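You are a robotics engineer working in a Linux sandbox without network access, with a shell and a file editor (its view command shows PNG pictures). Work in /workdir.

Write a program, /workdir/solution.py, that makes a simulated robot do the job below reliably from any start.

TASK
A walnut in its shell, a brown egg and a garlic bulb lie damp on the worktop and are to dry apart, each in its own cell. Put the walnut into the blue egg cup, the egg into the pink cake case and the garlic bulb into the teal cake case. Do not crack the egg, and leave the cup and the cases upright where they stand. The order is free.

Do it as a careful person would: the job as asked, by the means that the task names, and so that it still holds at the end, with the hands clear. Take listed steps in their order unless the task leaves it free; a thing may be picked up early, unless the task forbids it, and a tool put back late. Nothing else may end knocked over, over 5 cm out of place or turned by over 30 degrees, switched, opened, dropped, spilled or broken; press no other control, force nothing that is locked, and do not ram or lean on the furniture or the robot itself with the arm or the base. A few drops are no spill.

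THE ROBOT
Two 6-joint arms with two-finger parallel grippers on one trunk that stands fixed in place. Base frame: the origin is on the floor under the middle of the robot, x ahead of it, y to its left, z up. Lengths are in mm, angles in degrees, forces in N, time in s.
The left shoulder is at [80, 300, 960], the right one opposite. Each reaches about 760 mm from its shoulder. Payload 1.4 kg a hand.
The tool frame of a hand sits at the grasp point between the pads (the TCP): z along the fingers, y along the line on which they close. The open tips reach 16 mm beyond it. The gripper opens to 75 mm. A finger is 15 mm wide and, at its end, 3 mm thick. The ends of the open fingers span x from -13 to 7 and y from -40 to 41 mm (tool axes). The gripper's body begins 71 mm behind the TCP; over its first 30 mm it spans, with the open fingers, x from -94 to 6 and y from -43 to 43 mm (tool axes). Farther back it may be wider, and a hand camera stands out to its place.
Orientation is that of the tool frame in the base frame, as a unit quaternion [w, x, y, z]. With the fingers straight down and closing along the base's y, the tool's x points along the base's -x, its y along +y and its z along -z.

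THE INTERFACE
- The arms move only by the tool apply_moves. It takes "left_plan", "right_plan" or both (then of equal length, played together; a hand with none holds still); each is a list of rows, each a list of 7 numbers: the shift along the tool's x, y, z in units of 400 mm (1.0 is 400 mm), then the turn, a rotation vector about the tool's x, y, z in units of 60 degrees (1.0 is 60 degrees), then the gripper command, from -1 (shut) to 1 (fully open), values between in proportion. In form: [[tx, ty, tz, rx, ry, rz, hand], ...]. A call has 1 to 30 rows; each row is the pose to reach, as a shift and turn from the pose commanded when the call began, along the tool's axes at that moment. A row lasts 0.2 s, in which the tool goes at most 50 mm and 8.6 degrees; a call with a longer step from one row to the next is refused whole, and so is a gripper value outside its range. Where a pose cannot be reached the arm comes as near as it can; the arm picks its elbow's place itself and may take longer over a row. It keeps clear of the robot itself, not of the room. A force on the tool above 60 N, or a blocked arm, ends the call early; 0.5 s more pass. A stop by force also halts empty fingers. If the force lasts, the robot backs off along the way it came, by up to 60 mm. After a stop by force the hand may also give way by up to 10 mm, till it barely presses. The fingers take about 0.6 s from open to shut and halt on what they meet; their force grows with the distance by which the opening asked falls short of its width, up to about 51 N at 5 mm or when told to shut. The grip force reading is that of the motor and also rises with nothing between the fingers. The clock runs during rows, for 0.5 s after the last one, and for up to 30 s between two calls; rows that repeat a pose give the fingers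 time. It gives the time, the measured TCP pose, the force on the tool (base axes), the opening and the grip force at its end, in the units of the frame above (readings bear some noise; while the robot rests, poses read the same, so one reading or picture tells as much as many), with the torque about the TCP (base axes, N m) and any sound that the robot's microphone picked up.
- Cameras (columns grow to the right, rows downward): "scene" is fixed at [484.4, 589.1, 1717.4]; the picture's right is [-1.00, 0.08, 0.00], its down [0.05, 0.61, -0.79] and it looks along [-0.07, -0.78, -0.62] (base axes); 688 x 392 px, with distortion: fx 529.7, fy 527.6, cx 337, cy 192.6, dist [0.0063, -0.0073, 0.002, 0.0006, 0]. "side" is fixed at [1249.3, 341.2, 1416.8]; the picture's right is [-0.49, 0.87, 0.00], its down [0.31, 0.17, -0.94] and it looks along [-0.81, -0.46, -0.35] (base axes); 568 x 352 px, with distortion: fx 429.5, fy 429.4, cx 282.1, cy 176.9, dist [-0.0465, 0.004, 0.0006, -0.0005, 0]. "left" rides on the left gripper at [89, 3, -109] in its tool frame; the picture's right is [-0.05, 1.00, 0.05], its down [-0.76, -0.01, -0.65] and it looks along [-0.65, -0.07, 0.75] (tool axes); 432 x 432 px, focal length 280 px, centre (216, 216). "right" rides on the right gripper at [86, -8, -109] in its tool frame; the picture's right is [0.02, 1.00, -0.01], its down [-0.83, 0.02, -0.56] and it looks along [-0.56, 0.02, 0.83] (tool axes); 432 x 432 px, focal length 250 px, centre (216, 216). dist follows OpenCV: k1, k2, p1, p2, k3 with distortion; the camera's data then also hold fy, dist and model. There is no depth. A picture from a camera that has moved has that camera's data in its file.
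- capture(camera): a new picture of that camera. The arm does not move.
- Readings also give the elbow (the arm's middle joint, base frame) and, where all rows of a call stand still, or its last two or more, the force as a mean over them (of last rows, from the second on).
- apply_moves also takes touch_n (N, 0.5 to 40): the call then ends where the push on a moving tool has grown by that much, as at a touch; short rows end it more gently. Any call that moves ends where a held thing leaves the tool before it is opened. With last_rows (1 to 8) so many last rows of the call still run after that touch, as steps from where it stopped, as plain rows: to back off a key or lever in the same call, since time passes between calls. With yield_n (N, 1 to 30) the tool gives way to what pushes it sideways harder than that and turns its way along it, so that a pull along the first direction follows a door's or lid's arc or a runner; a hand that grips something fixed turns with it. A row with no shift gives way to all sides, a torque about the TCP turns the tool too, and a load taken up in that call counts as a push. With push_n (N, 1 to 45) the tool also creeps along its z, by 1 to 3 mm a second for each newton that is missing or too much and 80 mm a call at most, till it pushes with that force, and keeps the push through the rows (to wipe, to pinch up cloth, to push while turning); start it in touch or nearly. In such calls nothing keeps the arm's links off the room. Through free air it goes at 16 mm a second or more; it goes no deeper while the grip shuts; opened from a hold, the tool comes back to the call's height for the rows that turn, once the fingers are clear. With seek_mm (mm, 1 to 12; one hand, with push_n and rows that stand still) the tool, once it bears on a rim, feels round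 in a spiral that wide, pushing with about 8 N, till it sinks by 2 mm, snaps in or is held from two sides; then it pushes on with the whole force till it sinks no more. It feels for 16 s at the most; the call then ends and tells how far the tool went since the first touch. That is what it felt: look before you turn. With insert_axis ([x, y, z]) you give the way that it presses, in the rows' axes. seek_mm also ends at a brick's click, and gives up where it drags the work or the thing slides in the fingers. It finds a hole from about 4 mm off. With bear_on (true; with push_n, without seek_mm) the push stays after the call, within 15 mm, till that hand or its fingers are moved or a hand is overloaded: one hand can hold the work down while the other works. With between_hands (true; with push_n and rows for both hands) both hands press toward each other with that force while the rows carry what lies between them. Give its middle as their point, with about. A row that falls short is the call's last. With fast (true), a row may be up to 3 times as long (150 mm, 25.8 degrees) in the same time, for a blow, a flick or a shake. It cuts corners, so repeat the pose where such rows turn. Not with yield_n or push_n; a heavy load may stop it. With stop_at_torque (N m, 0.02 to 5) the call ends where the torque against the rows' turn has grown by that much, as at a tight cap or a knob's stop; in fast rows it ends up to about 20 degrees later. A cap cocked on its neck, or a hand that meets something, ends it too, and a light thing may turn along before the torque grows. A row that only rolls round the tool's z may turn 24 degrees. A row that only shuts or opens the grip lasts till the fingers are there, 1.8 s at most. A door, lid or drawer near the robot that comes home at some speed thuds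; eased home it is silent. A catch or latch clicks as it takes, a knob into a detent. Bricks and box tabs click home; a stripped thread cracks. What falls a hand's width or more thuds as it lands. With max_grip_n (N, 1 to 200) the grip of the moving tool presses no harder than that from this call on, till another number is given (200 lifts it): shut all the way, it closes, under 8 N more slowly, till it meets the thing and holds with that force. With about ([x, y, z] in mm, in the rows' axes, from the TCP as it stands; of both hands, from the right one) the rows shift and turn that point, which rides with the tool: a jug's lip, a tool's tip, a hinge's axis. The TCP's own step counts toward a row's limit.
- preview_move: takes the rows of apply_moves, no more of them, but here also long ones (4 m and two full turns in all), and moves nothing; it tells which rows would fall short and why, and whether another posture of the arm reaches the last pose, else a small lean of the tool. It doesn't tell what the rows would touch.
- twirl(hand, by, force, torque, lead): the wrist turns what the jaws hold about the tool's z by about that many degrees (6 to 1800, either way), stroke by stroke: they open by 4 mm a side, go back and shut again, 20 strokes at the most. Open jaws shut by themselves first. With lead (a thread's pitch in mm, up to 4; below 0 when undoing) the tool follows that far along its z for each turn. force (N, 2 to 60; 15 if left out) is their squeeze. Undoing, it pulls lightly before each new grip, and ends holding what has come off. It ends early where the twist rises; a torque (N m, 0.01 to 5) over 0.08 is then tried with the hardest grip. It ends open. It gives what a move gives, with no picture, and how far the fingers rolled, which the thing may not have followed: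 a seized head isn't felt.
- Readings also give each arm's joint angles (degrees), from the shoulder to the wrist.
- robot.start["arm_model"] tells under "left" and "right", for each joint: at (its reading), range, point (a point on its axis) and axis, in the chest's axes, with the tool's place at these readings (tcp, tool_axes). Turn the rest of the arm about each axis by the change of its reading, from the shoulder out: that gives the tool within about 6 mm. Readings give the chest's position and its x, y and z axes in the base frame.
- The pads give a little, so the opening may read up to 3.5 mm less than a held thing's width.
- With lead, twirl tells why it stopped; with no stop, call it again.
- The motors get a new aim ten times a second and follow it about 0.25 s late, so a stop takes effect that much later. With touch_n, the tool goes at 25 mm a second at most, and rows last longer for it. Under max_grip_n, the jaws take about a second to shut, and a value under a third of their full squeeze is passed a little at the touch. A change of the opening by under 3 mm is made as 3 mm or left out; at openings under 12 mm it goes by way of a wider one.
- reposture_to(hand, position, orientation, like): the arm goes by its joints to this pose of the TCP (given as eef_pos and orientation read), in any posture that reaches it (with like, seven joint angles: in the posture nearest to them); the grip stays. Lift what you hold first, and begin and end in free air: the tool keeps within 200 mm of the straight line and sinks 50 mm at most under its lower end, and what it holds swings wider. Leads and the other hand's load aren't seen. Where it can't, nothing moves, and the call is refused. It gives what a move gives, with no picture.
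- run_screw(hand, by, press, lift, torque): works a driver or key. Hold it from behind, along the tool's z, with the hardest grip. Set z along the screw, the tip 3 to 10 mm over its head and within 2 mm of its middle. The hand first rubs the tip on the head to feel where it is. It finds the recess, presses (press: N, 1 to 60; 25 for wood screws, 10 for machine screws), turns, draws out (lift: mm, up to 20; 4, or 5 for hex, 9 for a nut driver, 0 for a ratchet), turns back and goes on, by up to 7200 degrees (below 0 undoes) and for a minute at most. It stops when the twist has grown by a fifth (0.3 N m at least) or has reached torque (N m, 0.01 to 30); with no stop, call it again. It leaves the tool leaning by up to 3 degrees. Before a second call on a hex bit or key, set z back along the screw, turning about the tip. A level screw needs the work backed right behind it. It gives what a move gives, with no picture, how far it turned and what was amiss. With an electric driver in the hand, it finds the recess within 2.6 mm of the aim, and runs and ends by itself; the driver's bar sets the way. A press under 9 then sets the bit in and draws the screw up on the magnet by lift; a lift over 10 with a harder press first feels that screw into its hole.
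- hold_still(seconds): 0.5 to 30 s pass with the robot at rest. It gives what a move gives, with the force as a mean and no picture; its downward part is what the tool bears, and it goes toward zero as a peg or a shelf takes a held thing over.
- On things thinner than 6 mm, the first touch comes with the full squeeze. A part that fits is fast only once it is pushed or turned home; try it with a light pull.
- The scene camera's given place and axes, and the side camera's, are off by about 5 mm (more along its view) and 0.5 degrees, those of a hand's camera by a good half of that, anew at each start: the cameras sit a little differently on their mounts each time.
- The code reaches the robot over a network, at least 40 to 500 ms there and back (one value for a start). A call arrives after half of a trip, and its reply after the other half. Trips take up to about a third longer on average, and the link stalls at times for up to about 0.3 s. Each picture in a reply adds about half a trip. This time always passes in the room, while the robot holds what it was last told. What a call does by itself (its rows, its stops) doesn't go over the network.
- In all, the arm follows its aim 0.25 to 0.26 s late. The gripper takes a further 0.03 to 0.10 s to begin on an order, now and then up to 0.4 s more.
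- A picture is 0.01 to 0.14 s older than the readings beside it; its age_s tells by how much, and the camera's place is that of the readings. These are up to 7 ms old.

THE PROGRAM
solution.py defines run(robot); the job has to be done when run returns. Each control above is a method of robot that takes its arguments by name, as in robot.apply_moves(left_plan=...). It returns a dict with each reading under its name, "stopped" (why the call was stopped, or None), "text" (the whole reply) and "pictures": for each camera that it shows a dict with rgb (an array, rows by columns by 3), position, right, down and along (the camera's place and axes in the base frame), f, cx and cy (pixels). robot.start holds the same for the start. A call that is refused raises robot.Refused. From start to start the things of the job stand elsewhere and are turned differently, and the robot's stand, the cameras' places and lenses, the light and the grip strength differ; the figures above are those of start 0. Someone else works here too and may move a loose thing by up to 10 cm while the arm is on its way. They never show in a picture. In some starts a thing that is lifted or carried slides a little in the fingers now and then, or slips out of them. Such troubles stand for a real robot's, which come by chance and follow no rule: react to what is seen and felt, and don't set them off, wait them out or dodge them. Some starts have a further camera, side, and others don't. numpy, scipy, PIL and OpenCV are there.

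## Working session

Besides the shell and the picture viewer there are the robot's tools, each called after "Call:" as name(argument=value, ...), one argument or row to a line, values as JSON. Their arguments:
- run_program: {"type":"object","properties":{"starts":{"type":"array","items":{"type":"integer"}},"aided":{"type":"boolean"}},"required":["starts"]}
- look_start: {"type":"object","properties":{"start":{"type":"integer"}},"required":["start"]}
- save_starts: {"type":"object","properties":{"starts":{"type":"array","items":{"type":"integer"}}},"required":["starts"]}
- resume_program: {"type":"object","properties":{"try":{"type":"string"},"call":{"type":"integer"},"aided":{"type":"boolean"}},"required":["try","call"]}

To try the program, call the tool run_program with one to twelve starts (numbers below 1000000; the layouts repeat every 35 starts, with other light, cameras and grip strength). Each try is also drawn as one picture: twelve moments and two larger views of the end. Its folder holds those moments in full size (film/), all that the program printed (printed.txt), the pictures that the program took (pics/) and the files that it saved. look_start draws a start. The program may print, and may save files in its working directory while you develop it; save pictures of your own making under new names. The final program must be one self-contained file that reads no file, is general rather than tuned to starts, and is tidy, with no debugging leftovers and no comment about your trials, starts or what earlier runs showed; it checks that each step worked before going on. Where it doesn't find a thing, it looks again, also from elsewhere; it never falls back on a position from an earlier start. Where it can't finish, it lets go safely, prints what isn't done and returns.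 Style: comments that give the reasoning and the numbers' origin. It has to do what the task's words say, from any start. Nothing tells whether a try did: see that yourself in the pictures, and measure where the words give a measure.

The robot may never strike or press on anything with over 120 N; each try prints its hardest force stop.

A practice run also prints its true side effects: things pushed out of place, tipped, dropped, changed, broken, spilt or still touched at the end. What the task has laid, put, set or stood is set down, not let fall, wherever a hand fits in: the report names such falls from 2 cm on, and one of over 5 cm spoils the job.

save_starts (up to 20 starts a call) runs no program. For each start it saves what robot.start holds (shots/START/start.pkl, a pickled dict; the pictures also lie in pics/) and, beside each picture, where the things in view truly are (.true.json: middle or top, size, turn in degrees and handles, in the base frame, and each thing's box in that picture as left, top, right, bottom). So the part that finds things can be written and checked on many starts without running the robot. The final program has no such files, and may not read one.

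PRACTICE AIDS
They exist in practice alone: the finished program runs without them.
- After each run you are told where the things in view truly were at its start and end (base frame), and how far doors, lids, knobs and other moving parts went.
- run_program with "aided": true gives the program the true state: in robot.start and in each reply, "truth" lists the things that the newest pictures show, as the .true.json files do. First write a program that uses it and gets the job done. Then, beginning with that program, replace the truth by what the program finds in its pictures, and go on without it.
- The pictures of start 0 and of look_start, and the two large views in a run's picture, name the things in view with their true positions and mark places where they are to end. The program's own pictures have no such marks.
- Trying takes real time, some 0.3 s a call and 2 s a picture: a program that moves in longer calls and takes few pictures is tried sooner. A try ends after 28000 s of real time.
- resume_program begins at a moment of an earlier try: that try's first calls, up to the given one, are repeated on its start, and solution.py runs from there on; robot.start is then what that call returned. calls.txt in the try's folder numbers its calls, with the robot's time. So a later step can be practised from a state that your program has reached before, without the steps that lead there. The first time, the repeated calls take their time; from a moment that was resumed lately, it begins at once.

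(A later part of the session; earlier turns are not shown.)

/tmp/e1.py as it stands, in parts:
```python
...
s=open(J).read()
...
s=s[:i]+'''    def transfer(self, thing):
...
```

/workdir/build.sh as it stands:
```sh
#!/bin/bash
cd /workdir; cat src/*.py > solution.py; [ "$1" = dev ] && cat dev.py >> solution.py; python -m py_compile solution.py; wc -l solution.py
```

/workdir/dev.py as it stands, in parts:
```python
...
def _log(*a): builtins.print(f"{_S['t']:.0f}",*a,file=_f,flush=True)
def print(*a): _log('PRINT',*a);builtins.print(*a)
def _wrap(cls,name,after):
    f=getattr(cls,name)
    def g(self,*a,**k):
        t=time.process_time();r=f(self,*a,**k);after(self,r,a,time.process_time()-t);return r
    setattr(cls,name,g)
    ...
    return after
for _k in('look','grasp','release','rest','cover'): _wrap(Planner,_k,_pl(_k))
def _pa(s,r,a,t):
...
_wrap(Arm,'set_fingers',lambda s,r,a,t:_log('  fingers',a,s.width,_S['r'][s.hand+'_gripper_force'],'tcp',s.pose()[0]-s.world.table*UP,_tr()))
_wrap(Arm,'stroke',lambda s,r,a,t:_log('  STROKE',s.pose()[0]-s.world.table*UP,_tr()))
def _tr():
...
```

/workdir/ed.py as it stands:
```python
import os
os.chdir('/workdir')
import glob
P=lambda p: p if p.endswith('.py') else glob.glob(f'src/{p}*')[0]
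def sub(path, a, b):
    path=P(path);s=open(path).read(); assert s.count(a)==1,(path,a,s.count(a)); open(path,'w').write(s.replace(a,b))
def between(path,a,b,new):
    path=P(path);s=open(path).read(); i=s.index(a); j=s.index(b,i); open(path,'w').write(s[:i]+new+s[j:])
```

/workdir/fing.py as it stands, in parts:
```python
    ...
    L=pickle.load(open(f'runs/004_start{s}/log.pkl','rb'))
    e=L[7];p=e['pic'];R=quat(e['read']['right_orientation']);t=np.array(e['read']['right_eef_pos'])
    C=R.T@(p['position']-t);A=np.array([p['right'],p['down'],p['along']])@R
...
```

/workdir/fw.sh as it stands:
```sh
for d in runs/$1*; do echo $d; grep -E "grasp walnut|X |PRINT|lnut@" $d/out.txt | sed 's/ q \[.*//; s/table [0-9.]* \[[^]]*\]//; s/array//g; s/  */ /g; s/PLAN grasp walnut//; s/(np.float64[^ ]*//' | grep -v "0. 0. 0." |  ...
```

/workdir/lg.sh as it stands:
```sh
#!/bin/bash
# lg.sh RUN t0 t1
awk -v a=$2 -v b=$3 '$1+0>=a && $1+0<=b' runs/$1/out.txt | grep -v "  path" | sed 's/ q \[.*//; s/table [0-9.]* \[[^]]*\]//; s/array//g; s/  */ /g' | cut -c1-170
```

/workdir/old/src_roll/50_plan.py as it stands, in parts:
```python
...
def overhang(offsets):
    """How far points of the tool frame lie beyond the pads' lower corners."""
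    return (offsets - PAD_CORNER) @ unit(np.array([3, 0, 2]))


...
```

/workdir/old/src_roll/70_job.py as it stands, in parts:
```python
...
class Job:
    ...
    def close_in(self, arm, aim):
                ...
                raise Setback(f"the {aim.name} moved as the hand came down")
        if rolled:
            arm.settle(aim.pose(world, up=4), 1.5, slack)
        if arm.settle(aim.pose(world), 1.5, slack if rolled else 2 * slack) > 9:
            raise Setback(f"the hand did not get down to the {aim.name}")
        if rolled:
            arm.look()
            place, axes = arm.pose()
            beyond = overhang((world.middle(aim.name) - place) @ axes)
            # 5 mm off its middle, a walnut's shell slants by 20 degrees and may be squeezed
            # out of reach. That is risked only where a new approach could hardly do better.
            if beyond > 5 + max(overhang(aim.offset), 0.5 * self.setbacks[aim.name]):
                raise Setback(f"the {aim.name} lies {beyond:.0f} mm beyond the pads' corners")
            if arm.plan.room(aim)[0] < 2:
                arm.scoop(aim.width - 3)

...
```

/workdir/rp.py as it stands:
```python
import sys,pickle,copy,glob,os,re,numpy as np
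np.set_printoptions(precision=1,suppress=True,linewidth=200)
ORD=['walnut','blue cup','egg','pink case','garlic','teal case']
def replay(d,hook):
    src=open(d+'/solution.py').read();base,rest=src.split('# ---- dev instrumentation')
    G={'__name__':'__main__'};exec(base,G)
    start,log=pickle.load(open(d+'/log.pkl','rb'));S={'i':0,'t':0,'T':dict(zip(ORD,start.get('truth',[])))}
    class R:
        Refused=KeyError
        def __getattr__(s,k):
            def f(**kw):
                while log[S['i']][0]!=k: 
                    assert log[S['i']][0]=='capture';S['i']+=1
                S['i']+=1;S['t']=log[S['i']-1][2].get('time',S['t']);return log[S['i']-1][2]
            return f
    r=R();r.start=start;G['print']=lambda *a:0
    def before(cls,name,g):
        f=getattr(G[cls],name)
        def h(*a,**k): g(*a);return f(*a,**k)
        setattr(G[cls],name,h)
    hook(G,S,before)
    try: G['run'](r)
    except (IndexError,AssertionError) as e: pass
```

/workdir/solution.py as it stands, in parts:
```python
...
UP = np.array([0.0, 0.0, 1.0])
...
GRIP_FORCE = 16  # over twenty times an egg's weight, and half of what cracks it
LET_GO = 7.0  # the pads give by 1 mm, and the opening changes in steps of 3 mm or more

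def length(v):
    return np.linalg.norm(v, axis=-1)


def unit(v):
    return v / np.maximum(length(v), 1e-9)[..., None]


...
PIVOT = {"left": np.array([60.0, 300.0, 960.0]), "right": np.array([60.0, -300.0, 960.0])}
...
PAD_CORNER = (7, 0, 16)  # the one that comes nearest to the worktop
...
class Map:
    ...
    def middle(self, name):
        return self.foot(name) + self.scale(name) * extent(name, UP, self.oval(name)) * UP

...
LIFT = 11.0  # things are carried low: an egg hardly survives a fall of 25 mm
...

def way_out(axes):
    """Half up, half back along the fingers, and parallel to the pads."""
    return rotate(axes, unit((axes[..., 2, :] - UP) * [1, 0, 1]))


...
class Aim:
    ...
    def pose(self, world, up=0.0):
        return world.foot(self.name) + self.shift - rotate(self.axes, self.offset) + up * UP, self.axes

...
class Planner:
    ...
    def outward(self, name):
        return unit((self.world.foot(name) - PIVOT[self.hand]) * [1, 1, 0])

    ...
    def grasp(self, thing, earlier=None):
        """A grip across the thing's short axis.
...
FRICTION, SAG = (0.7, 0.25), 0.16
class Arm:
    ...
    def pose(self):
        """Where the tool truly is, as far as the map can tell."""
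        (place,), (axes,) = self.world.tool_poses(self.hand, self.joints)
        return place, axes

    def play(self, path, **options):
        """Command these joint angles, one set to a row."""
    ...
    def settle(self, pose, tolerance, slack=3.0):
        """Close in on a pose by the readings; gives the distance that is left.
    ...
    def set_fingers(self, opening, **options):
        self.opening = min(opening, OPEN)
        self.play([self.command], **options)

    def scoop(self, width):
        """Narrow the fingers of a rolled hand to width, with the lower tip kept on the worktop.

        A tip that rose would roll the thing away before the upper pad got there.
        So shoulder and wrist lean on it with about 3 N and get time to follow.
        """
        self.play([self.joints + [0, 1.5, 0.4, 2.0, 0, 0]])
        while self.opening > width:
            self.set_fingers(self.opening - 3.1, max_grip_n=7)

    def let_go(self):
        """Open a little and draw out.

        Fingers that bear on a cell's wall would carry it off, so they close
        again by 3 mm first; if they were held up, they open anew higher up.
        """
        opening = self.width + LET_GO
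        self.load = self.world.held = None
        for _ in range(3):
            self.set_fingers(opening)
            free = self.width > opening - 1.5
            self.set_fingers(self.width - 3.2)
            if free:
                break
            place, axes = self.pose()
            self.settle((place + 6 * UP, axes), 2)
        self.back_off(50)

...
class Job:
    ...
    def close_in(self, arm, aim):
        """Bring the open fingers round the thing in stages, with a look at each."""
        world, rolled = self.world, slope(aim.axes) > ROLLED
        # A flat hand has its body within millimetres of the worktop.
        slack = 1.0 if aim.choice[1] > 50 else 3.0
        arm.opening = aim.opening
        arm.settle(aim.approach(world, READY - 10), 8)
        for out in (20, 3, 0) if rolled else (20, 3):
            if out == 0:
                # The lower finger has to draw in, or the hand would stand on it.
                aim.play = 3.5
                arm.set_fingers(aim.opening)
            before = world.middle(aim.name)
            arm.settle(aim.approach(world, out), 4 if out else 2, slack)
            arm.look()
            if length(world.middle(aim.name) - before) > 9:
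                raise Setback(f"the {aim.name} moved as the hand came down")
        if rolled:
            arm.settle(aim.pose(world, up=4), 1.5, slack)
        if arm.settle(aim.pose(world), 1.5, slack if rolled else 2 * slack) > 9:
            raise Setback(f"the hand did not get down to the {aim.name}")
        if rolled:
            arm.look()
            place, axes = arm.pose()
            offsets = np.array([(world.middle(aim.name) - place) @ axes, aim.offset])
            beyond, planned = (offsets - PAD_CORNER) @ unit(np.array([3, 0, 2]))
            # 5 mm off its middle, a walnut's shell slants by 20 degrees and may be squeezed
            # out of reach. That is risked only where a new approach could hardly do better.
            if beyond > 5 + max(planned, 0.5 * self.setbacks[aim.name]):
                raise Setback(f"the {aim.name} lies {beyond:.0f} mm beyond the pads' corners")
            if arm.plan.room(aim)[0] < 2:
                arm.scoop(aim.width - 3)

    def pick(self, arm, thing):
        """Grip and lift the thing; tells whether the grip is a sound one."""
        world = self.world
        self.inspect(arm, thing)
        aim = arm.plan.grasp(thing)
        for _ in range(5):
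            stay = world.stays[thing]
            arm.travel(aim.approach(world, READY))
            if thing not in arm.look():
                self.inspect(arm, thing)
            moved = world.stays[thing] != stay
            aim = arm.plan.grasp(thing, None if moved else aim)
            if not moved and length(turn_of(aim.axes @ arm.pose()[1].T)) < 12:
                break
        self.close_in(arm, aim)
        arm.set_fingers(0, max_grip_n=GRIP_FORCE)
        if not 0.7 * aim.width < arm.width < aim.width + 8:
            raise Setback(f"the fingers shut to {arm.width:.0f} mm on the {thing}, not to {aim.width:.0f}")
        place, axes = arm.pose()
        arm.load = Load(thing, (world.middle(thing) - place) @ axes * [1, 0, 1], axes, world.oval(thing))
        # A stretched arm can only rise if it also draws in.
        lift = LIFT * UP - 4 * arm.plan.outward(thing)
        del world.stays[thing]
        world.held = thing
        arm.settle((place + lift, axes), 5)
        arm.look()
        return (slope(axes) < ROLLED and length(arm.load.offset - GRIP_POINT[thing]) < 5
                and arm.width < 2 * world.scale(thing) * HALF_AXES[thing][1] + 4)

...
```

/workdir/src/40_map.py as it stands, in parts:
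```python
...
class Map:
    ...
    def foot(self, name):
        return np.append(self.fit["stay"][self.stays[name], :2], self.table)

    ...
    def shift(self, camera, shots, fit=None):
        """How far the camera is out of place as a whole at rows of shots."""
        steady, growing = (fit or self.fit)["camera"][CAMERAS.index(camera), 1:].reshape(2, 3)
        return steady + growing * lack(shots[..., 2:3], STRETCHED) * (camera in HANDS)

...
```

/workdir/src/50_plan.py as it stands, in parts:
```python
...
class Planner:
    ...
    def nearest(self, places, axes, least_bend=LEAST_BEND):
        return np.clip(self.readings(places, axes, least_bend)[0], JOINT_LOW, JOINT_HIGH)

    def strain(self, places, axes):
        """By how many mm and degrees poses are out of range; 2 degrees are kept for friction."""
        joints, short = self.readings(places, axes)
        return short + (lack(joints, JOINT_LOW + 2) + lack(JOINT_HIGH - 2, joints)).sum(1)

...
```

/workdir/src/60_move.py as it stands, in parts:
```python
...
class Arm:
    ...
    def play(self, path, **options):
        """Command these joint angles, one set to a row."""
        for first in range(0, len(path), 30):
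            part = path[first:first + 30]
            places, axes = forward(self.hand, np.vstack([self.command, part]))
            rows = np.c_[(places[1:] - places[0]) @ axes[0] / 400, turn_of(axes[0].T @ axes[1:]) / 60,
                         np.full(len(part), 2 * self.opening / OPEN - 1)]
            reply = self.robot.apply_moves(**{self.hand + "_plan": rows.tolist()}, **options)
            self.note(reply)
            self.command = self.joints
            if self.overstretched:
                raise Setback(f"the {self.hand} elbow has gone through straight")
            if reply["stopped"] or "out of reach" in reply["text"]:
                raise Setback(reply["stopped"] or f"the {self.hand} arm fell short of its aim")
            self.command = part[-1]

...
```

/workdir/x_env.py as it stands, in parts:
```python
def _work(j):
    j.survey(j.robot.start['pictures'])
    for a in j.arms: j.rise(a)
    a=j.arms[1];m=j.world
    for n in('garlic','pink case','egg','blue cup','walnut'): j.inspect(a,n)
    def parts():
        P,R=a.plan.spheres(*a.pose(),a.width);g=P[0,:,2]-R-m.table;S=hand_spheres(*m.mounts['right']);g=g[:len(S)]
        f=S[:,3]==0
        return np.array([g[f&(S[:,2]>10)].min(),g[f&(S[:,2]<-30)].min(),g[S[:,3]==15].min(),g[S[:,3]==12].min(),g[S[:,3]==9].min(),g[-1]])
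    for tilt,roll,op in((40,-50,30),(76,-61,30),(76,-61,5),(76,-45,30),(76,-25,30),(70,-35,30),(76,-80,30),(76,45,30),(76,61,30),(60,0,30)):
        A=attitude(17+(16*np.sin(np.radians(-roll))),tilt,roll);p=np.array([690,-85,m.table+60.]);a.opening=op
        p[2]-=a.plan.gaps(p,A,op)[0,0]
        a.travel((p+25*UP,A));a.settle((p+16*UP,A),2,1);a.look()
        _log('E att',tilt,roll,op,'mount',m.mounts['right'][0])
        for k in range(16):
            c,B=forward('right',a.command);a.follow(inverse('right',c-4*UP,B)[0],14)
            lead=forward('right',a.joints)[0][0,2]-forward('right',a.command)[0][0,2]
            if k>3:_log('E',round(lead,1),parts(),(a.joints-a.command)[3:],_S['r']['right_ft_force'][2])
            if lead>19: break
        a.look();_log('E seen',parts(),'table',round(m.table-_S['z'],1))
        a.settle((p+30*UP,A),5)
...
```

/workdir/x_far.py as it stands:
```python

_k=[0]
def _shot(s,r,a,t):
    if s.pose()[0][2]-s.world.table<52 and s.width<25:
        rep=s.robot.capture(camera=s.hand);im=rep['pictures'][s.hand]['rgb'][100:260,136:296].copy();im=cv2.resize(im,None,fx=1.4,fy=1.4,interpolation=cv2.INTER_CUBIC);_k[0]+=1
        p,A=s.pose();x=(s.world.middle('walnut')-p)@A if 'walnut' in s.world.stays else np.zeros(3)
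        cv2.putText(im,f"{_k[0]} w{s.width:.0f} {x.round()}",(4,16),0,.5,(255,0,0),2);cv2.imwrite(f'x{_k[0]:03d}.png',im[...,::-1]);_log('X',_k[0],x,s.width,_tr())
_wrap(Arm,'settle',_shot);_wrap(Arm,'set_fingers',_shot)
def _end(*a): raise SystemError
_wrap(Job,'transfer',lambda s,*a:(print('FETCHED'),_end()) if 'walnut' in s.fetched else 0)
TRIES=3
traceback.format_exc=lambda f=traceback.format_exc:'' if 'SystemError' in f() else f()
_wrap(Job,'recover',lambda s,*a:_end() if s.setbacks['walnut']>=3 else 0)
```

```bash
cd /workdir && cat > t_86.py <<'E'
from rp import *
def hook(G,S,before):
    def pl(s,pose,*a):
        if 20<S['t']<50: print(S['t'],'strain',s.plan.strain(*pose),s.plan.nearest(*pose)[0],s.world.foot('walnut'),s.world.shift(s.hand,s.joints))
    before('Arm','settle',pl)
    before('Arm','play',lambda s,p:print('     now',s.joints,'cmd',np.array(p[-1])) if 31<S['t']<48 else 0)
replay('runs/042_start381',hook)
st,log=pickle.load(open('runs/042_start381/log.pkl','rb'))
for k,kw,r in log:
    if k=='apply_moves' and (55<r['time']<59 or 117<r['time']<126 or 187<r['time']<193): print(r['time'],r['right_joint angles'],r['right_eef_pos'],r['right_gripper_width'],r['right_ft_force'])
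E
python t_86.py
```

```text
21.8 strain [0.] [ 20.1  53.1  50.3  10.6  -7.2 -45.8] [761.  -72.  913.2] [ 2.3  1.2 -5.2]
24.6 strain [-0.] [ 19.6  60.3  40.7  13.1  -7.6 -46. ] [761.  -72.  913.2] [ 2.3  1.2 -5.2]
28.0 strain [-0.] [ 19.1  66.1  32.3  15.5  -8.1 -46.4] [760.2 -72.3 912.8] [ 2.4  1.5 -5. ]
32.7 strain [1.1] [ 20.3  72.2  19.6  22.   -7.  -45.8] [759.9 -72.1 912.9] [ 3.  -3.7 -8.3]
     now [ 19.   65.7  33.1  15.2  -8.2 -46.6] cmd [ 19.8  71.5  21.8  21.1  -7.4 -46.1]
     now [ 19.9  69.6  24.3  19.6  -7.5 -46.5] cmd [ 20.1  71.8  21.8  20.6  -7.4 -46.1]
     now [ 20.   70.7  22.6  20.2  -7.6 -46.4] cmd [ 20.2  71.8  21.8  20.6  -7.4 -46.1]
36.5 strain [5.1] [ 20.7  72.6  19.6  21.5  -6.7 -45.5] [759.8 -72.2 912.9] [  3.6 -17.4 -11.7]
     now [ 20.1  71.   22.2  20.3  -7.6 -46.3] cmd [ 20.5  72.1  21.8  20.4  -7.4 -46.1]
     now [ 20.4  72.2  20.5  20.8  -7.3 -46.2] cmd [ 20.6  72.1  21.8  20.6  -7.4 -46.1]
39.8 strain [4.2] [ 20.7  73.   19.6  21.1  -6.7 -45.5] [759.8 -72.2 912.9] [  3.7 -19.1 -12.3]
     now [ 20.5  72.2  20.4  21.   -7.8 -46.2] cmd [ 20.8  72.7  21.2  20.6  -6.7 -45.7]
     now [ 20.5  71.4  23.1  18.6  -7.  -46. ] cmd [ 20.9  72.7  21.2  20.8  -6.7 -45.7]
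     now [ 20.8  72.   21.5  19.6  -6.6 -46. ] cmd [ 20.8  72.8  21.2  21.   -6.7 -45.7]
     now [ 20.9  72.   21.7  19.5  -6.6 -46. ] cmd [ 20.7  72.8  21.2  21.3  -6.7 -45.7]
     now [ 20.8  72.1  21.4  19.6  -6.6 -45.8] cmd [ 20.8  73.6  21.8  21.6  -6.6 -45.8]
     now [ 20.7  71.9  22.2  18.8  -6.7 -45.9] cmd [ 20.8  73.6  21.8  21.6  -6.6 -45.8]
55.8 [20.7, 72.4, 0.0, 22.1, 18.1, 83.4, -46.1] [750.2, -52.0, 959.4] 28.0 [3.9, 1.6, 1.7]
58.1 [20.3, 71.2, 0.0, 19.9, 25.1, 83.4, -46.2] [739.9, -61.4, 966.0] 14.3 [-9.2, -3.6, 0.5]
118.1 [19.3, 67.9, 0.0, 34.3, 8.0, 79.8, -51.5] [756.0, -60.8, 956.4] 28.6 [-2.0, -0.8, 1.8]
120.1 [19.1, 66.5, 0.0, 34.9, 10.6, 79.7, -51.5] [750.8, -64.6, 958.3] 28.6 [4.8, 1.9, -0.9]
121.2 [19.2, 66.1, 0.0, 35.3, 10.9, 79.9, -51.4] [749.6, -65.2, 959.3] 28.6 [14.2, 5.0, -1.4]
122.4 [19.2, 65.9, 0.0, 35.0, 11.8, 79.8, -51.4] [748.3, -65.3, 961.5] 28.6 [-9.7, -3.1, -2.3]
124.2 [19.1, 65.7, 0.0, 34.8, 11.0, 80.0, -51.3] [750.7, -65.5, 968.4] 15.0 [-8.4, -2.8, -1.4]
125.4 [19.1, 65.7, 0.0, 34.7, 10.9, 80.0, -51.4] [751.2, -66.0, 969.7] 0.0 [3.8, 1.9, 0.5]
188.1 [17.8, 71.9, 0.0, 29.6, 5.4, 78.1, -58.6] [774.9, -72.8, 959.1] 28.6 [8.2, 2.8, 2.4]
190.3 [17.7, 70.1, 0.0, 30.7, 8.3, 78.1, -58.5] [769.3, -76.7, 960.9] 28.6 [12.5, 4.0, -0.4]
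191.3 [17.5, 70.0, 0.0, 30.3, 9.4, 78.0, -58.5] [768.4, -78.8, 961.3] 28.6 [6.6, 3.0, -1.3]
192.4 [17.1, 69.8, 0.0, 30.1, 9.8, 78.0, -58.4] [769.6, -83.4, 964.3] 28.6 [6.7, 1.3, -0.6]
```

```bash
cd /workdir && grep -h "PLAN grasp egg" runs/03[23]*/out.txt runs/02[5-7]*/out.txt | awk '$7>705' | cut -c1-110 | head -5; python - <<'E'
from ed import *
sub('50','''def way_out(axes):''','''def overhang(offset):
    """How far a point of the tool frame lies beyond the pads' lower corners."""
    return (offset - PAD_CORNER) @ unit(np.array([3, 0, 2]))


def way_out(axes):''')
sub('70','''            offsets = np.array([(world.middle(aim.name) - place) @ axes, aim.offset])
            beyond, planned = (offsets - PAD_CORNER) @ unit(np.array([3, 0, 2]))
''','''            beyond = overhang((world.middle(aim.name) - place) @ axes)
''')
sub('70','max(planned, 0.5','max(overhang(aim.offset), 0.5')
sub('70','''moved as the hand came down")
''','''moved as the hand came down")
            if arm.plan.strain(*aim.pose(world)) > 1:
                # It lies farther out than was thought, which takes a flatter hand.
                aim = arm.plan.grasp(aim.name, aim)
''')
sub('70','''                arm.scoop(aim.width - 3)
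''','''                arm.scoop(aim.width - 3)
        return aim
''')
sub('70','with a look at each."""','with a look at each; gives the last aim."""')
sub('70','''        self.close_in(arm, aim)
        arm.set_fingers(0, max_grip_n=GRIP_FORCE)
''','''        aim = self.close_in(arm, aim)
        arm.set_fingers(0, max_grip_n=GRIP_FORCE if overhang(aim.offset) < -5 else LIGHT_GRIP)
''')
sub('70','''        # A stretched arm can only rise if it also draws in.
        lift = LIFT * UP - 4 * arm.plan.outward(thing)
''','')
sub('70','arm.settle((place + lift, axes), 5)','arm.lift()')
sub('60','max_grip_n=7)','max_grip_n=LIGHT_GRIP)')
sub('60','''    def let_go(self''','''    def lift(self):
        """By the shoulder alone: the quicker wrist would first drag the load along the worktop."""
        angle = np.degrees(LIFT / length(self.pose()[0] - PIVOT[self.hand]))
        self.play([self.joints - [0, angle + FRICTION[0] + SAG, 0, 0, 0, 0]])

    def let_go(self''')
sub('10','''LET_GO = ''','''LIGHT_GRIP = 7  # for the pads' corners, which squeeze a shell out the faster the harder they press
LET_GO = ''')
s=open('dev.py').read()
s=s.replace("'rest','cover')","'rest')").replace("_wrap(Arm,'stroke',lambda s,r,a,t:_log('  STROKE'","_wrap(Arm,'lift',lambda s,r,a,t:_log('  LIFT'")
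open('dev.py','w').write(s)
s=open('x_far.py').read()
s=s.replace("_wrap(Arm,'settle',_shot);_wrap(Arm,'set_fingers',_shot)\n","")
open('x_far.py','w').write(s)
E
./build.sh dev && cat x_far.py >> solution.py
```

```text
16 PLAN grasp egg right r 713 [-2.7 59.4 40.7  2.3  0.   9.4  9.7] slope 34 w 42.8 strain [0.] gaps [ 0.1 10.3
23 PLAN grasp egg right r 709 [-4.7 57.9 37.   1.5  0.   8.4 10.5] slope 31 w 42.4 strain [0.] gaps [ 0.  10.6
17 PLAN grasp egg right r 729 [  5.1  63.6 -37.5   1.7   0.    9.1   9.2] slope 33 w 41.9 strain [0.] gaps [ 0
23 PLAN grasp egg right r 728 [  6.6  62.3 -33.9   1.1   0.    7.8  10.1] slope 30 w 42.0 strain [-0.] gaps [ 
16 PLAN grasp egg right r 738 [ 13.   64.  -37.3   2.4   0.    9.5   4.8] slope 33 w 44.2 strain [0.] gaps [ 0
1536 solution.py
```

Call:
run_program(
  starts=[381,156,66,261,276,296,311,331],
  aided=true,
)

```text
start 381: the program ran to its end; ended at 151 s after 108 calls; force stops 0; side effects: none; picture: runs/045_start381/film.png
truly, at the start (base frame, mm): walnut middle [768.0, -69.0, 932.0], turned 34.0 degrees; egg cup middle [465.0, 86.0, 942.0], turned -171.0 degrees; egg middle [586.0, -250.0, 938.0], turned -122.0 degrees; silicone cake case middle [456.0, -205.0, 933.0], turned -63.0 degrees; garlic middle [485.0, -404.0, 937.0], turned -117.0 degrees; silicone cake case middle [601.0, -443.0, 933.0], turned 140.0 degrees; dishwasher start button middle [312.0, -405.0, 779.0], slid to -0.0 (shut 0.0, open 2.0); dishwasher program dial middle [317.0, -155.0, 785.0], turned to 0.0 degrees (shut 0.0, open 240.0); checked tea towel middle [382.0, 211.0, 607.0], its own corners [[389.0, 308.0, 361.0], [384.0, 115.0, 354.0], [383.0, 106.0, 537.0], [394.0, 305.0, 536.0]], 4% lying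 open; right sink cupboard door middle [459.0, 319.0, 509.0], turned to 0.0 degrees (shut 0.0, open 80.0); dishwasher door middle [358.0, -243.0, 475.0], turned to -0.0 degrees (shut 0.0, open 88.0)
truly, at the end (base frame, mm): walnut middle [465.0, 87.0, 955.0], turned 73.0 degrees; egg cup middle [465.0, 86.0, 942.0], turned -171.0 degrees; egg middle [458.0, -203.0, 945.0], turned -157.0 degrees; silicone cake case middle [460.0, -202.0, 933.0], turned -68.0 degrees; garlic middle [600.0, -443.0, 941.0], turned -117.0 degrees; silicone cake case middle [601.0, -443.0, 933.0], turned 140.0 degrees; dishwasher start button middle [312.0, -405.0, 779.0], slid to -0.0 (shut 0.0, open 2.0); dishwasher program dial middle [317.0, -155.0, 785.0], turned to 0.0 degrees (shut 0.0, open 240.0); dishwasher power button middle [331.0, -56.0, 779.0], slid to -0.0 (shut 0.0, open 2.0); checked tea towel middle [382.0, 211.0, 607.0], its own corners [[389.0, 308.0, 361.0], [384.0, 115.0, 354.0], [383.0, 106.0, 537.0], [394.0, 305.0, 536.0]], 4% lying open
truly, parts that move: dishwasher start button slides from 0 (shut) to 2 (open) mm: -0 at the start, -0 to -0 on the way, -0 at the end; dishwasher program dial turns from 0 (shut) to 240 (open) degrees: 0 at the start, 0 to 0 on the way, 0 at the end; right sink cupboard door turns from 0 (shut) to 80 (open) degrees: 0 at the start, 0 to 0 on the way, 0 at the end; dishwasher door turns from 0 (shut) to 88 (open) degrees: -0 at the start, -0 to -0 on the way, -0 at the end; dishwasher power button slides from 0 (shut) to 2 (open) mm: -0 at the start, -0 to -0 on the way, -0 at the end

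start 156: the program ran to its end; ended at 87 s after 73 calls; force stops 0; side effects: none; picture: runs/045_start156/film.png
truly, at the start (base frame, mm): walnut middle [796.0, -49.0, 915.0], turned 3.0 degrees; egg cup middle [736.0, 15.0, 924.0], turned 175.0 degrees; egg middle [716.0, -125.0, 921.0], turned -41.0 degrees; silicone cake case middle [538.0, -129.0, 916.0], turned -150.0 degrees; garlic middle [586.0, -316.0, 920.0], turned -136.0 degrees; silicone cake case middle [789.0, -308.0, 916.0], turned 178.0 degrees; dishwasher start button middle [424.0, -383.0, 763.0], slid to -0.0 (shut 0.0, open 2.0); dishwasher program dial middle [411.0, -133.0, 769.0], turned to 0.0 degrees (shut 0.0, open 240.0); checked tea towel middle [450.0, 237.0, 591.0], its own corners [[451.0, 334.0, 345.0], [459.0, 141.0, 337.0], [459.0, 133.0, 521.0], [456.0, 331.0, 519.0]], 4% lying open; right sink cupboard door middle [519.0, 350.0, 492.0], turned to 0.0 degrees (shut 0.0, open 80.0); dishwasher door middle [459.0, -217.0, 459.0], turned to -0.0 degrees (shut 0.0, open 88.0)
truly, at the end (base frame, mm): walnut middle [569.0, -39.0, 912.0], turned 1.0 degrees; egg cup middle [736.0, 15.0, 924.0], turned 175.0 degrees; egg middle [618.0, -202.0, 920.0], turned -67.0 degrees; silicone cake case middle [538.0, -129.0, 916.0], turned -150.0 degrees; garlic middle [586.0, -316.0, 920.0], turned -136.0 degrees; silicone cake case middle [789.0, -308.0, 916.0], turned 178.0 degrees
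truly, parts that move: dishwasher start button slides from 0 (shut) to 2 (open) mm: -0 at the start, -0 to -0 on the way, -0 at the end; dishwasher program dial turns from 0 (shut) to 240 (open) degrees: 0 at the start, 0 to 0 on the way, 0 at the end; right sink cupboard door turns from 0 (shut) to 80 (open) degrees: 0 at the start, 0 to 0 on the way, 0 at the end; dishwasher door turns from 0 (shut) to 88 (open) degrees: -0 at the start, -0 to -0 on the way, -0 at the end
FETCHED

start 66: the program ran to its end; ended at 263 s after 220 calls; force stops 0; side effects: none; picture: runs/045_start66/film.png
truly, at the start (base frame, mm): walnut middle [768.0, -69.0, 932.0], turned 34.0 degrees; egg cup middle [465.0, 86.0, 942.0], turned -171.0 degrees; egg middle [586.0, -250.0, 938.0], turned -122.0 degrees; silicone cake case middle [456.0, -205.0, 933.0], turned -63.0 degrees; garlic middle [485.0, -404.0, 937.0], turned -117.0 degrees; silicone cake case middle [601.0, -443.0, 933.0], turned 140.0 degrees; dishwasher start button middle [312.0, -405.0, 779.0], slid to -0.0 (shut 0.0, open 2.0); dishwasher program dial middle [317.0, -155.0, 785.0], turned to 0.0 degrees (shut 0.0, open 240.0); checked tea towel middle [382.0, 211.0, 607.0], its own corners [[389.0, 308.0, 361.0], [384.0, 115.0, 354.0], [383.0, 106.0, 537.0], [394.0, 305.0, 536.0]], 4% lying open; right sink cupboard door middle [459.0, 319.0, 509.0], turned to 0.0 degrees (shut 0.0, open 80.0); dishwasher door middle [358.0, -243.0, 475.0], turned to -0.0 degrees (shut 0.0, open 88.0)
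truly, at the end (base frame, mm): walnut middle [467.0, 84.0, 956.0], turned 31.0 degrees; egg cup middle [465.0, 86.0, 942.0], turned -171.0 degrees; egg middle [461.0, -201.0, 945.0], turned -147.0 degrees; silicone cake case middle [463.0, -201.0, 933.0], turned -59.0 degrees; garlic middle [600.0, -444.0, 941.0], turned -119.0 degrees; silicone cake case middle [601.0, -443.0, 933.0], turned 140.0 degrees; dishwasher start button middle [312.0, -405.0, 779.0], slid to -0.0 (shut 0.0, open 2.0); dishwasher program dial middle [317.0, -155.0, 785.0], turned to 0.0 degrees (shut 0.0, open 240.0); dishwasher power button middle [331.0, -56.0, 779.0], slid to -0.0 (shut 0.0, open 2.0); checked tea towel middle [382.0, 211.0, 607.0], its own corners [[389.0, 308.0, 361.0], [384.0, 115.0, 354.0], [383.0, 106.0, 537.0], [394.0, 305.0, 536.0]], 4% lying open
truly, parts that move: dishwasher start button slides from 0 (shut) to 2 (open) mm: -0 at the start, -0 to -0 on the way, -0 at the end; dishwasher program dial turns from 0 (shut) to 240 (open) degrees: 0 at the start, 0 to 0 on the way, 0 at the end; right sink cupboard door turns from 0 (shut) to 80 (open) degrees: 0 at the start, 0 to 0 on the way, 0 at the end; dishwasher door turns from 0 (shut) to 88 (open) degrees: -0 at the start, -0 to -0 on the way, -0 at the end; dishwasher power button slides from 0 (shut) to 2 (open) mm: -0 at the start, -0 to -0 on the way, -0 at the end
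Setback: stopped in row 1 (right hand): the held thing left the tool; the commanded pose is now the measured one.
Setback: row 1 steps farther than a row can; nothing moved.

start 261: the program ran to its end; ended at 144 s after 115 calls; force stops 0; side effects: none; picture: runs/045_start261/film.png
truly, at the start (base frame, mm): walnut middle [796.0, -49.0, 915.0], turned 3.0 degrees; egg cup middle [736.0, 15.0, 924.0], turned 175.0 degrees; egg middle [716.0, -125.0, 921.0], turned -41.0 degrees; silicone cake case middle [538.0, -129.0, 916.0], turned -150.0 degrees; garlic middle [586.0, -316.0, 920.0], turned -136.0 degrees; silicone cake case middle [789.0, -308.0, 916.0], turned 178.0 degrees; dishwasher start button middle [424.0, -383.0, 763.0], slid to -0.0 (shut 0.0, open 2.0); dishwasher program dial middle [411.0, -133.0, 769.0], turned to 0.0 degrees (shut 0.0, open 240.0); dishwasher power button middle [418.0, -33.0, 763.0], slid to -0.0 (shut 0.0, open 2.0); checked tea towel middle [450.0, 237.0, 591.0], its own corners [[451.0, 334.0, 345.0], [459.0, 141.0, 337.0], [459.0, 133.0, 521.0], [456.0, 331.0, 519.0]], 4% lying open; right sink cupboard door middle [519.0, 350.0, 492.0], turned to 0.0 degrees (shut 0.0, open 80.0); dishwasher door middle [459.0, -217.0, 459.0], turned to -0.0 degrees (shut 0.0, open 88.0)
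truly, at the end (base frame, mm): walnut middle [527.0, -248.0, 914.0], turned -19.0 degrees; egg cup middle [736.0, 15.0, 924.0], turned 175.0 degrees; egg middle [603.0, -196.0, 920.0], turned -98.0 degrees; silicone cake case middle [538.0, -129.0, 916.0], turned -150.0 degrees; garlic middle [586.0, -316.0, 920.0], turned -136.0 degrees; silicone cake case middle [789.0, -308.0, 916.0], turned 178.0 degrees; dishwasher power button middle [418.0, -33.0, 763.0], slid to -0.0 (shut 0.0, open 2.0); green tea jar middle [933.0, -383.0, 959.0], turned -145.0 degrees
truly, parts that move: dishwasher start button slides from 0 (shut) to 2 (open) mm: -0 at the start, -0 to -0 on the way, -0 at the end; dishwasher program dial turns from 0 (shut) to 240 (open) degrees: 0 at the start, 0 to 0 on the way, 0 at the end; dishwasher power button slides from 0 (shut) to 2 (open) mm: -0 at the start, -0 to -0 on the way, -0 at the end; right sink cupboard door turns from 0 (shut) to 80 (open) degrees: 0 at the start, 0 to 0 on the way, 0 at the end; dishwasher door turns from 0 (shut) to 88 (open) degrees: -0 at the start, -0 to -0 on the way, -0 at the end
Setback: row 1 steps farther than a row can; nothing moved.
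Setback: stopped in row 7 (right hand): the held thing left the tool; the commanded pose is now the measured one.
FETCHED

start 276: the program ran to its end; ended at 52 s after 49 calls; force stops 0; side effects: none; picture: runs/045_start276/film.png
truly, at the start (base frame, mm): walnut middle [768.0, -69.0, 932.0], turned 34.0 degrees; egg cup middle [465.0, 86.0, 942.0], turned -171.0 degrees; egg middle [586.0, -250.0, 938.0], turned -122.0 degrees; silicone cake case middle [456.0, -205.0, 933.0], turned -63.0 degrees; garlic middle [485.0, -404.0, 937.0], turned -117.0 degrees; silicone cake case middle [601.0, -443.0, 933.0], turned 140.0 degrees; dishwasher start button middle [312.0, -405.0, 779.0], slid to -0.0 (shut 0.0, open 2.0); dishwasher program dial middle [317.0, -155.0, 785.0], turned to 0.0 degrees (shut 0.0, open 240.0); checked tea towel middle [382.0, 211.0, 607.0], its own corners [[389.0, 308.0, 361.0], [384.0, 115.0, 354.0], [383.0, 106.0, 537.0], [394.0, 305.0, 536.0]], 4% lying open; right sink cupboard door middle [459.0, 319.0, 509.0], turned to 0.0 degrees (shut 0.0, open 80.0); dishwasher door middle [358.0, -243.0, 475.0], turned to -0.0 degrees (shut 0.0, open 88.0)
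truly, at the end (base frame, mm): walnut middle [599.0, -105.0, 933.0], turned -11.0 degrees; egg cup middle [465.0, 86.0, 942.0], turned -171.0 degrees; egg middle [586.0, -250.0, 938.0], turned -122.0 degrees; silicone cake case middle [456.0, -205.0, 933.0], turned -63.0 degrees; garlic middle [485.0, -404.0, 937.0], turned -117.0 degrees; silicone cake case middle [601.0, -443.0, 933.0], turned 140.0 degrees; dishwasher program dial middle [317.0, -155.0, 785.0], turned to 0.0 degrees (shut 0.0, open 240.0); green tea jar middle [843.0, -448.0, 975.0], turned -106.0 degrees; checked tea towel middle [382.0, 211.0, 607.0], its own corners [[389.0, 308.0, 361.0], [384.0, 115.0, 354.0], [383.0, 106.0, 537.0], [394.0, 305.0, 536.0]], 4% lying open
truly, parts that move: dishwasher start button slides from 0 (shut) to 2 (open) mm: -0 at the start, -0 to -0 on the way, -0 at the end; dishwasher program dial turns from 0 (shut) to 240 (open) degrees: 0 at the start, 0 to 0 on the way, 0 at the end; right sink cupboard door turns from 0 (shut) to 80 (open) degrees: 0 at the start, 0 to 0 on the way, 0 at the end; dishwasher door turns from 0 (shut) to 88 (open) degrees: -0 at the start, -0 to -0 on the way, -0 at the end
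FETCHED

start 296: the program ran to its end; ended at 93 s after 80 calls; force stops 0; side effects: none; picture: runs/045_start296/film.png
truly, at the start (base frame, mm): walnut middle [796.0, -49.0, 915.0], turned 3.0 degrees; egg cup middle [736.0, 15.0, 924.0], turned 175.0 degrees; egg middle [716.0, -125.0, 921.0], turned -41.0 degrees; silicone cake case middle [538.0, -129.0, 916.0], turned -150.0 degrees; garlic middle [586.0, -316.0, 920.0], turned -136.0 degrees; silicone cake case middle [789.0, -308.0, 916.0], turned 178.0 degrees; dishwasher start button middle [424.0, -383.0, 763.0], slid to -0.0 (shut 0.0, open 2.0); dishwasher program dial middle [411.0, -133.0, 769.0], turned to 0.0 degrees (shut 0.0, open 240.0); checked tea towel middle [450.0, 237.0, 591.0], its own corners [[451.0, 334.0, 345.0], [459.0, 141.0, 337.0], [459.0, 133.0, 521.0], [456.0, 331.0, 519.0]], 4% lying open; right sink cupboard door middle [519.0, 350.0, 492.0], turned to 0.0 degrees (shut 0.0, open 80.0); dishwasher door middle [459.0, -217.0, 459.0], turned to -0.0 degrees (shut 0.0, open 88.0)
truly, at the end (base frame, mm): walnut middle [587.0, -40.0, 915.0], turned -88.0 degrees; egg cup middle [736.0, 15.0, 924.0], turned 175.0 degrees; egg middle [618.0, -201.0, 920.0], turned -73.0 degrees; silicone cake case middle [538.0, -129.0, 916.0], turned -150.0 degrees; garlic middle [586.0, -316.0, 920.0], turned -136.0 degrees; silicone cake case middle [789.0, -308.0, 916.0], turned 178.0 degrees; dishwasher program dial middle [411.0, -133.0, 769.0], turned to 0.0 degrees (shut 0.0, open 240.0)
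truly, parts that move: dishwasher start button slides from 0 (shut) to 2 (open) mm: -0 at the start, -0 to -0 on the way, -0 at the end; dishwasher program dial turns from 0 (shut) to 240 (open) degrees: 0 at the start, 0 to 0 on the way, 0 at the end; right sink cupboard door turns from 0 (shut) to 80 (open) degrees: 0 at the start, 0 to 0 on the way, 0 at the end; dishwasher door turns from 0 (shut) to 88 (open) degrees: -0 at the start, -0 to -0 on the way, -0 at the end
FETCHED

start 311: the program ran to its end; ended at 49 s after 45 calls; force stops 0; side effects: none; picture: runs/045_start311/film.png
truly, at the start (base frame, mm): walnut middle [768.0, -69.0, 932.0], turned 34.0 degrees; egg cup middle [465.0, 86.0, 942.0], turned -171.0 degrees; egg middle [586.0, -250.0, 938.0], turned -122.0 degrees; silicone cake case middle [456.0, -205.0, 933.0], turned -63.0 degrees; garlic middle [485.0, -404.0, 937.0], turned -117.0 degrees; silicone cake case middle [601.0, -443.0, 933.0], turned 140.0 degrees; dishwasher start button middle [312.0, -405.0, 779.0], slid to -0.0 (shut 0.0, open 2.0); dishwasher program dial middle [317.0, -155.0, 785.0], turned to 0.0 degrees (shut 0.0, open 240.0); checked tea towel middle [382.0, 211.0, 607.0], its own corners [[389.0, 308.0, 361.0], [384.0, 115.0, 354.0], [383.0, 106.0, 537.0], [394.0, 305.0, 536.0]], 4% lying open; right sink cupboard door middle [459.0, 319.0, 509.0], turned to 0.0 degrees (shut 0.0, open 80.0); dishwasher door middle [358.0, -243.0, 475.0], turned to -0.0 degrees (shut 0.0, open 88.0)
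truly, at the end (base frame, mm): walnut middle [594.0, -107.0, 933.0], turned -8.0 degrees; egg cup middle [465.0, 86.0, 942.0], turned -171.0 degrees; egg middle [586.0, -250.0, 938.0], turned -122.0 degrees; silicone cake case middle [456.0, -205.0, 933.0], turned -63.0 degrees; garlic middle [485.0, -404.0, 937.0], turned -117.0 degrees; silicone cake case middle [601.0, -443.0, 933.0], turned 140.0 degrees; green tea jar middle [843.0, -448.0, 975.0], turned -106.0 degrees; checked tea towel middle [382.0, 211.0, 607.0], its own corners [[389.0, 308.0, 361.0], [384.0, 115.0, 354.0], [383.0, 106.0, 537.0], [394.0, 305.0, 536.0]], 4% lying open
truly, parts that move: dishwasher start button slides from 0 (shut) to 2 (open) mm: -0 at the start, -0 to -0 on the way, -0 at the end; dishwasher program dial turns from 0 (shut) to 240 (open) degrees: 0 at the start, 0 to 0 on the way, 0 at the end; right sink cupboard door turns from 0 (shut) to 80 (open) degrees: 0 at the start, 0 to 0 on the way, 0 at the end; dishwasher door turns from 0 (shut) to 88 (open) degrees: -0 at the start, -0 to -0 on the way, -0 at the end
FETCHED

start 331: the program ran to its end; ended at 138 s after 92 calls; force stops 0; side effects: none; picture: runs/045_start331/film.png
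truly, at the start (base frame, mm): walnut middle [796.0, -49.0, 915.0], turned 3.0 degrees; egg cup middle [736.0, 15.0, 924.0], turned 175.0 degrees; egg middle [716.0, -125.0, 921.0], turned -41.0 degrees; silicone cake case middle [538.0, -129.0, 916.0], turned -150.0 degrees; garlic middle [586.0, -316.0, 920.0], turned -136.0 degrees; silicone cake case middle [789.0, -308.0, 916.0], turned 178.0 degrees; dishwasher start button middle [424.0, -383.0, 763.0], slid to -0.0 (shut 0.0, open 2.0); dishwasher program dial middle [411.0, -133.0, 769.0], turned to 0.0 degrees (shut 0.0, open 240.0); checked tea towel middle [450.0, 237.0, 591.0], its own corners [[451.0, 334.0, 345.0], [459.0, 141.0, 337.0], [459.0, 133.0, 521.0], [456.0, 331.0, 519.0]], 4% lying open; right sink cupboard door middle [519.0, 350.0, 492.0], turned to 0.0 degrees (shut 0.0, open 80.0); dishwasher door middle [459.0, -217.0, 459.0], turned to -0.0 degrees (shut 0.0, open 88.0)
truly, at the end (base frame, mm): walnut middle [811.0, 21.0, 915.0], turned -8.0 degrees; egg cup middle [736.0, 15.0, 924.0], turned 175.0 degrees; egg middle [619.0, -200.0, 920.0], turned -86.0 degrees; silicone cake case middle [538.0, -129.0, 916.0], turned -150.0 degrees; garlic middle [586.0, -316.0, 920.0], turned -136.0 degrees; silicone cake case middle [789.0, -308.0, 916.0], turned 178.0 degrees; dishwasher start button middle [424.0, -383.0, 763.0], slid to -0.0 (shut 0.0, open 2.0); dishwasher program dial middle [411.0, -133.0, 769.0], turned to 0.0 degrees (shut 0.0, open 240.0); dishwasher power button middle [418.0, -33.0, 763.0], slid to -0.0 (shut 0.0, open 2.0)
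truly, parts that move: dishwasher start button slides from 0 (shut) to 2 (open) mm: -0 at the start, -0 to -0 on the way, -0 at the end; dishwasher program dial turns from 0 (shut) to 240 (open) degrees: 0 at the start, 0 to 0 on the way, 0 at the end; right sink cupboard door turns from 0 (shut) to 80 (open) degrees: 0 at the start, 0 to 0 on the way, 0 at the end; dishwasher door turns from 0 (shut) to 88 (open) degrees: -0 at the start, -0 to -0 on the way, -0 at the end; dishwasher power button slides from 0 (shut) to 2 (open) mm: -0 at the start, -0 to -0 on the way, -0 at the end
Setback: the fingers shut to 0 mm on the walnut, not to 28.
Setback: the walnut is beyond the left arm's reach.
Setback: the walnut is beyond the left arm's reach.
```

```bash
cd /workdir && for s in 381 66 261; do echo == $s; grep -E "grasp walnut|PRINT|LIFT|fingers.*lnut@" runs/045_start$s/out.txt | sed 's/ q \[.*//; s/  */ /g; s/PLAN grasp walnut//; s/(np.float64[^ ]*//' | cut -c1-120 | head -16; done; echo; ./lg.sh 045_start331 50 100 | grep -v "PLAN look" | sed 's/(np.float64[^ ]*//' | cut -c1-120; grep -h LIFT runs/045*/out.txt | grep -o "[a-z]*@.*" | sed 's/@[-0-9]*,[-0-9]*,/ /' | tr '\n' ' '
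```

```text
== 381
20  right r 739 [ 12. 64.5 -44.6 5.7 0. 12.2 9.2] slope 39 w 29.7 strain [0.] gaps [ 0. 45.8]
28  right r 678 [ 0.8 52.1 -0.7 -0.7 0. 8.5 10.9] slope 1 w 29.2 strain [0.] gaps [ 3. 23.6]
33  right r 677 [ 0.6 52.5 -3.3 -0.9 0. 8.3 11. ] slope 3 w 29.3 strain [0.] gaps [ 3. 20.1]
46 fingers (0,) 29.3 11.2 tcp [ 715.2 -139.2 16.5] lnut@728,-138,14/0
47 LIFT [ 714.2 -139.4 22.1] lnut@727,-138,18/0
60 fingers (34.3,) 34.3 0.0 tcp [454.1 79.5 66.5] lnut@465,87,37/33
90 LIFT [ 476.1 -406.7 33.8] rlic@484,-404,28/1
131 LIFT [ 576.6 -252.6 26.1] egg@584,-250,23/1
== 66
16  right r 738 [ 6.8 65.3 -40. 4.8 0. 10.9 10.2] slope 36 w 29.2 strain [-0.] gaps [ 0. 46.2]
20  right r 739 [ 9.4 64.9 -39. 3.4 0. 11.6 10.5] slope 35 w 29.9 strain [0.] gaps [-0. 46.6]
27  right r 738 [ 8.9 66.1 -41.8 4. 0. 12.3 10.9] slope 38 w 29.6 strain [0.] gaps [ 0. 43.2]
50 fingers  30.7 0.1 tcp [747.7 -70.2 23.1] lnut@769,-68,14/0
52 fingers  27.4 4.5 tcp [748.1 -70.1 23.5] lnut@773,-65,15/9
53 PRINT Setback: stopped in row 1 (right hand): the held thing left the tool; the commanded pose is now the measured on
69  right r 760 [ 13.5 72.7 -55. 8.4 0. 13. 8.2] slope 51 w 29.6 strain [-0.] gaps [ 0. 29.]
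73  right r 760 [ 11.6 72.5 -54.4 7.6 0. 13.3 9.2] slope 51 w 30.0 strain [0.] gaps [ 0. 31.1]
92 fingers  34.8 0.1 tcp [766.5 -58.8 25.3] lnut@790,-58,14/0
93 fingers  31.8 0.1 tcp [766.6 -58.6 24.2] lnut@791,-58,14/0
94 fingers  28.5 7.2 tcp [766.9 -58.6 23.4] lnut@792,-58,15/2
96 PRINT Setback: row 1 steps farther than a row can; nothing moved.
106 fingers (35.5,) 35.5 0.0 tcp [ 589.9 -101.1 32.9] lnut@601,-100,16/54
107 fingers (32.3,) 32.6 0.1 tcp [ 590. -101.5 32.9] lnut@602,-101,16/56
137 LIFT [ 476.1 -401.8 31.7] rlic@484,-403,26/1
174 LIFT [ 578.9 -252.9 26.5] egg@585,-250,28/0
== 261
34 LIFT [ 709.2 -124.4 23.9] egg@716,-126,23/0
53  right r 776 [ 16.3 75.2 -57.4 9. 0. 17. 5.9] slope 54 w 29.3 strain [-0.] gaps [ 0. 21.7]
57  right r 777 [ 16. 75.2 -57.3 8.9 0. 17.1 6. ] slope 54 w 29.2 strain [0.] gaps [ 0. 21.8]
63  right r 777 [ 16.1 75.3 -57.6 8.9 0. 17.8 6.7] slope 55 w 29.3 strain [0.] gaps [ 0.1 21.7]
80 fingers  27.0 5.9 tcp [777.6 -45.5 22.6] lnut@797,-49,14/1
81 PRINT Setback: row 1 steps farther than a row can; nothing moved.
85 PRINT Setback: stopped in row 7 (right hand): the held thing left the tool; the commanded pose is now the measured on
86 fingers (0,) 0.0 34.8 tcp [ 719.5 -126.7 37.6] lnut@759,-128,13/117
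102  right r 720 [ 17.1 61.7 -31.3 2.7 0. 12.4 10.9] slope 27 w 30.8 strain [-0.] gaps [ 0.1 31.1]
106  right r 719 [ 15.5 61.3 -30.2 2.9 0. 11. 10.9] slope 26 w 30.9 strain [0.] gaps [ 0. 28.3]
129 fingers  29.8 8.0 tcp [ 748.1 -123.7 21. ] lnut@760,-128,13/117
132 LIFT [ 747.5 -123.7 23.3] 
140 fingers (36.8,) 36.9 0.1 tcp [ 531.2 -242.6 26.8] lnut@527,-246,13/117
141 fingers (33.699999999999996,) 33.8 0.1 tcp [ 531.2 -242.2 26.9] lnut@527,-248,13/118
144 PRINT FETCHED
144 PRINT 

50 settle err [ 4.7 0.6 -3.4] Fz -3.9 
55 VIEW 11 right wb.... {'egg': ([ 618.1, -197. ])} 
57 VIEW 12 right wb.... 
57 PLAN grasp walnut right r 780 [-15. 73.5 68.8 9. 0. 20. 10.5] slope 63 w 28.1 strain [0.6] gaps [-0.5 19.1]
65 VIEW 13 right w..... 
65 PLAN grasp walnut right r 779 [-15.3 73.3 68.8 9. 0. 20. 10.1] slope 63 w 28.2 strain [0.] gaps [-0.2 19.4]
68 settle err [-5.2 -0.5 1. ] Fz 0.4 
70 settle err [-1.5 -0.5 0.6] Fz 0.2 lnut@811,21,14/0
70 VIEW 14 right ...... 
73 settle err [-1.1 0.2 1.4] Fz 0.3 
73 VIEW 15 right ...... 
75 fingers  36.0 0.1 tcp [762.1 -74.2 38. ] 
78 settle err [ 0.3 -2.3 0. ] Fz 2.0 
78 VIEW 16 right ...... 
82 settle err [-0. 0.4 -0.8] Fz -1.5 
85 settle err [-0.4 0.6 1.5] Fz 1.4 
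85 VIEW 17 right ...... 
88 fingers  31.8 0.1 tcp [778. -52.1 21.4] 
90 fingers  28.3 0.0 tcp [777.7 -52.5 20.1] 
91 fingers  25.5 0.0 tcp [777.2 -52.4 18.9] 
92 fingers  22.4 0.1 tcp [777.1 -52.9 17.5] 
94 fingers (0,) 0.0 34.0 tcp [777.6 -52.7 15.6] 
94 PRINT Setback: the fingers shut to 0 mm on the walnut, not to 28.
96 fingers (12.0,) 11.9 0.0 tcp [777.5 -52.5 15.6] 
100 settle err [ 1.2 0.8 -0.6] Fz -2.3 
egg 22/1 lnut 16/5 egg 23/0 lnut 21/2 egg 30/0 lnut 17/3 lnut 19/0 egg 20/1 lnut 18/0 rlic 28/1 egg 23/1 rlic 26/1 egg 28/0 egg 23/25 lnut 22/7 
```

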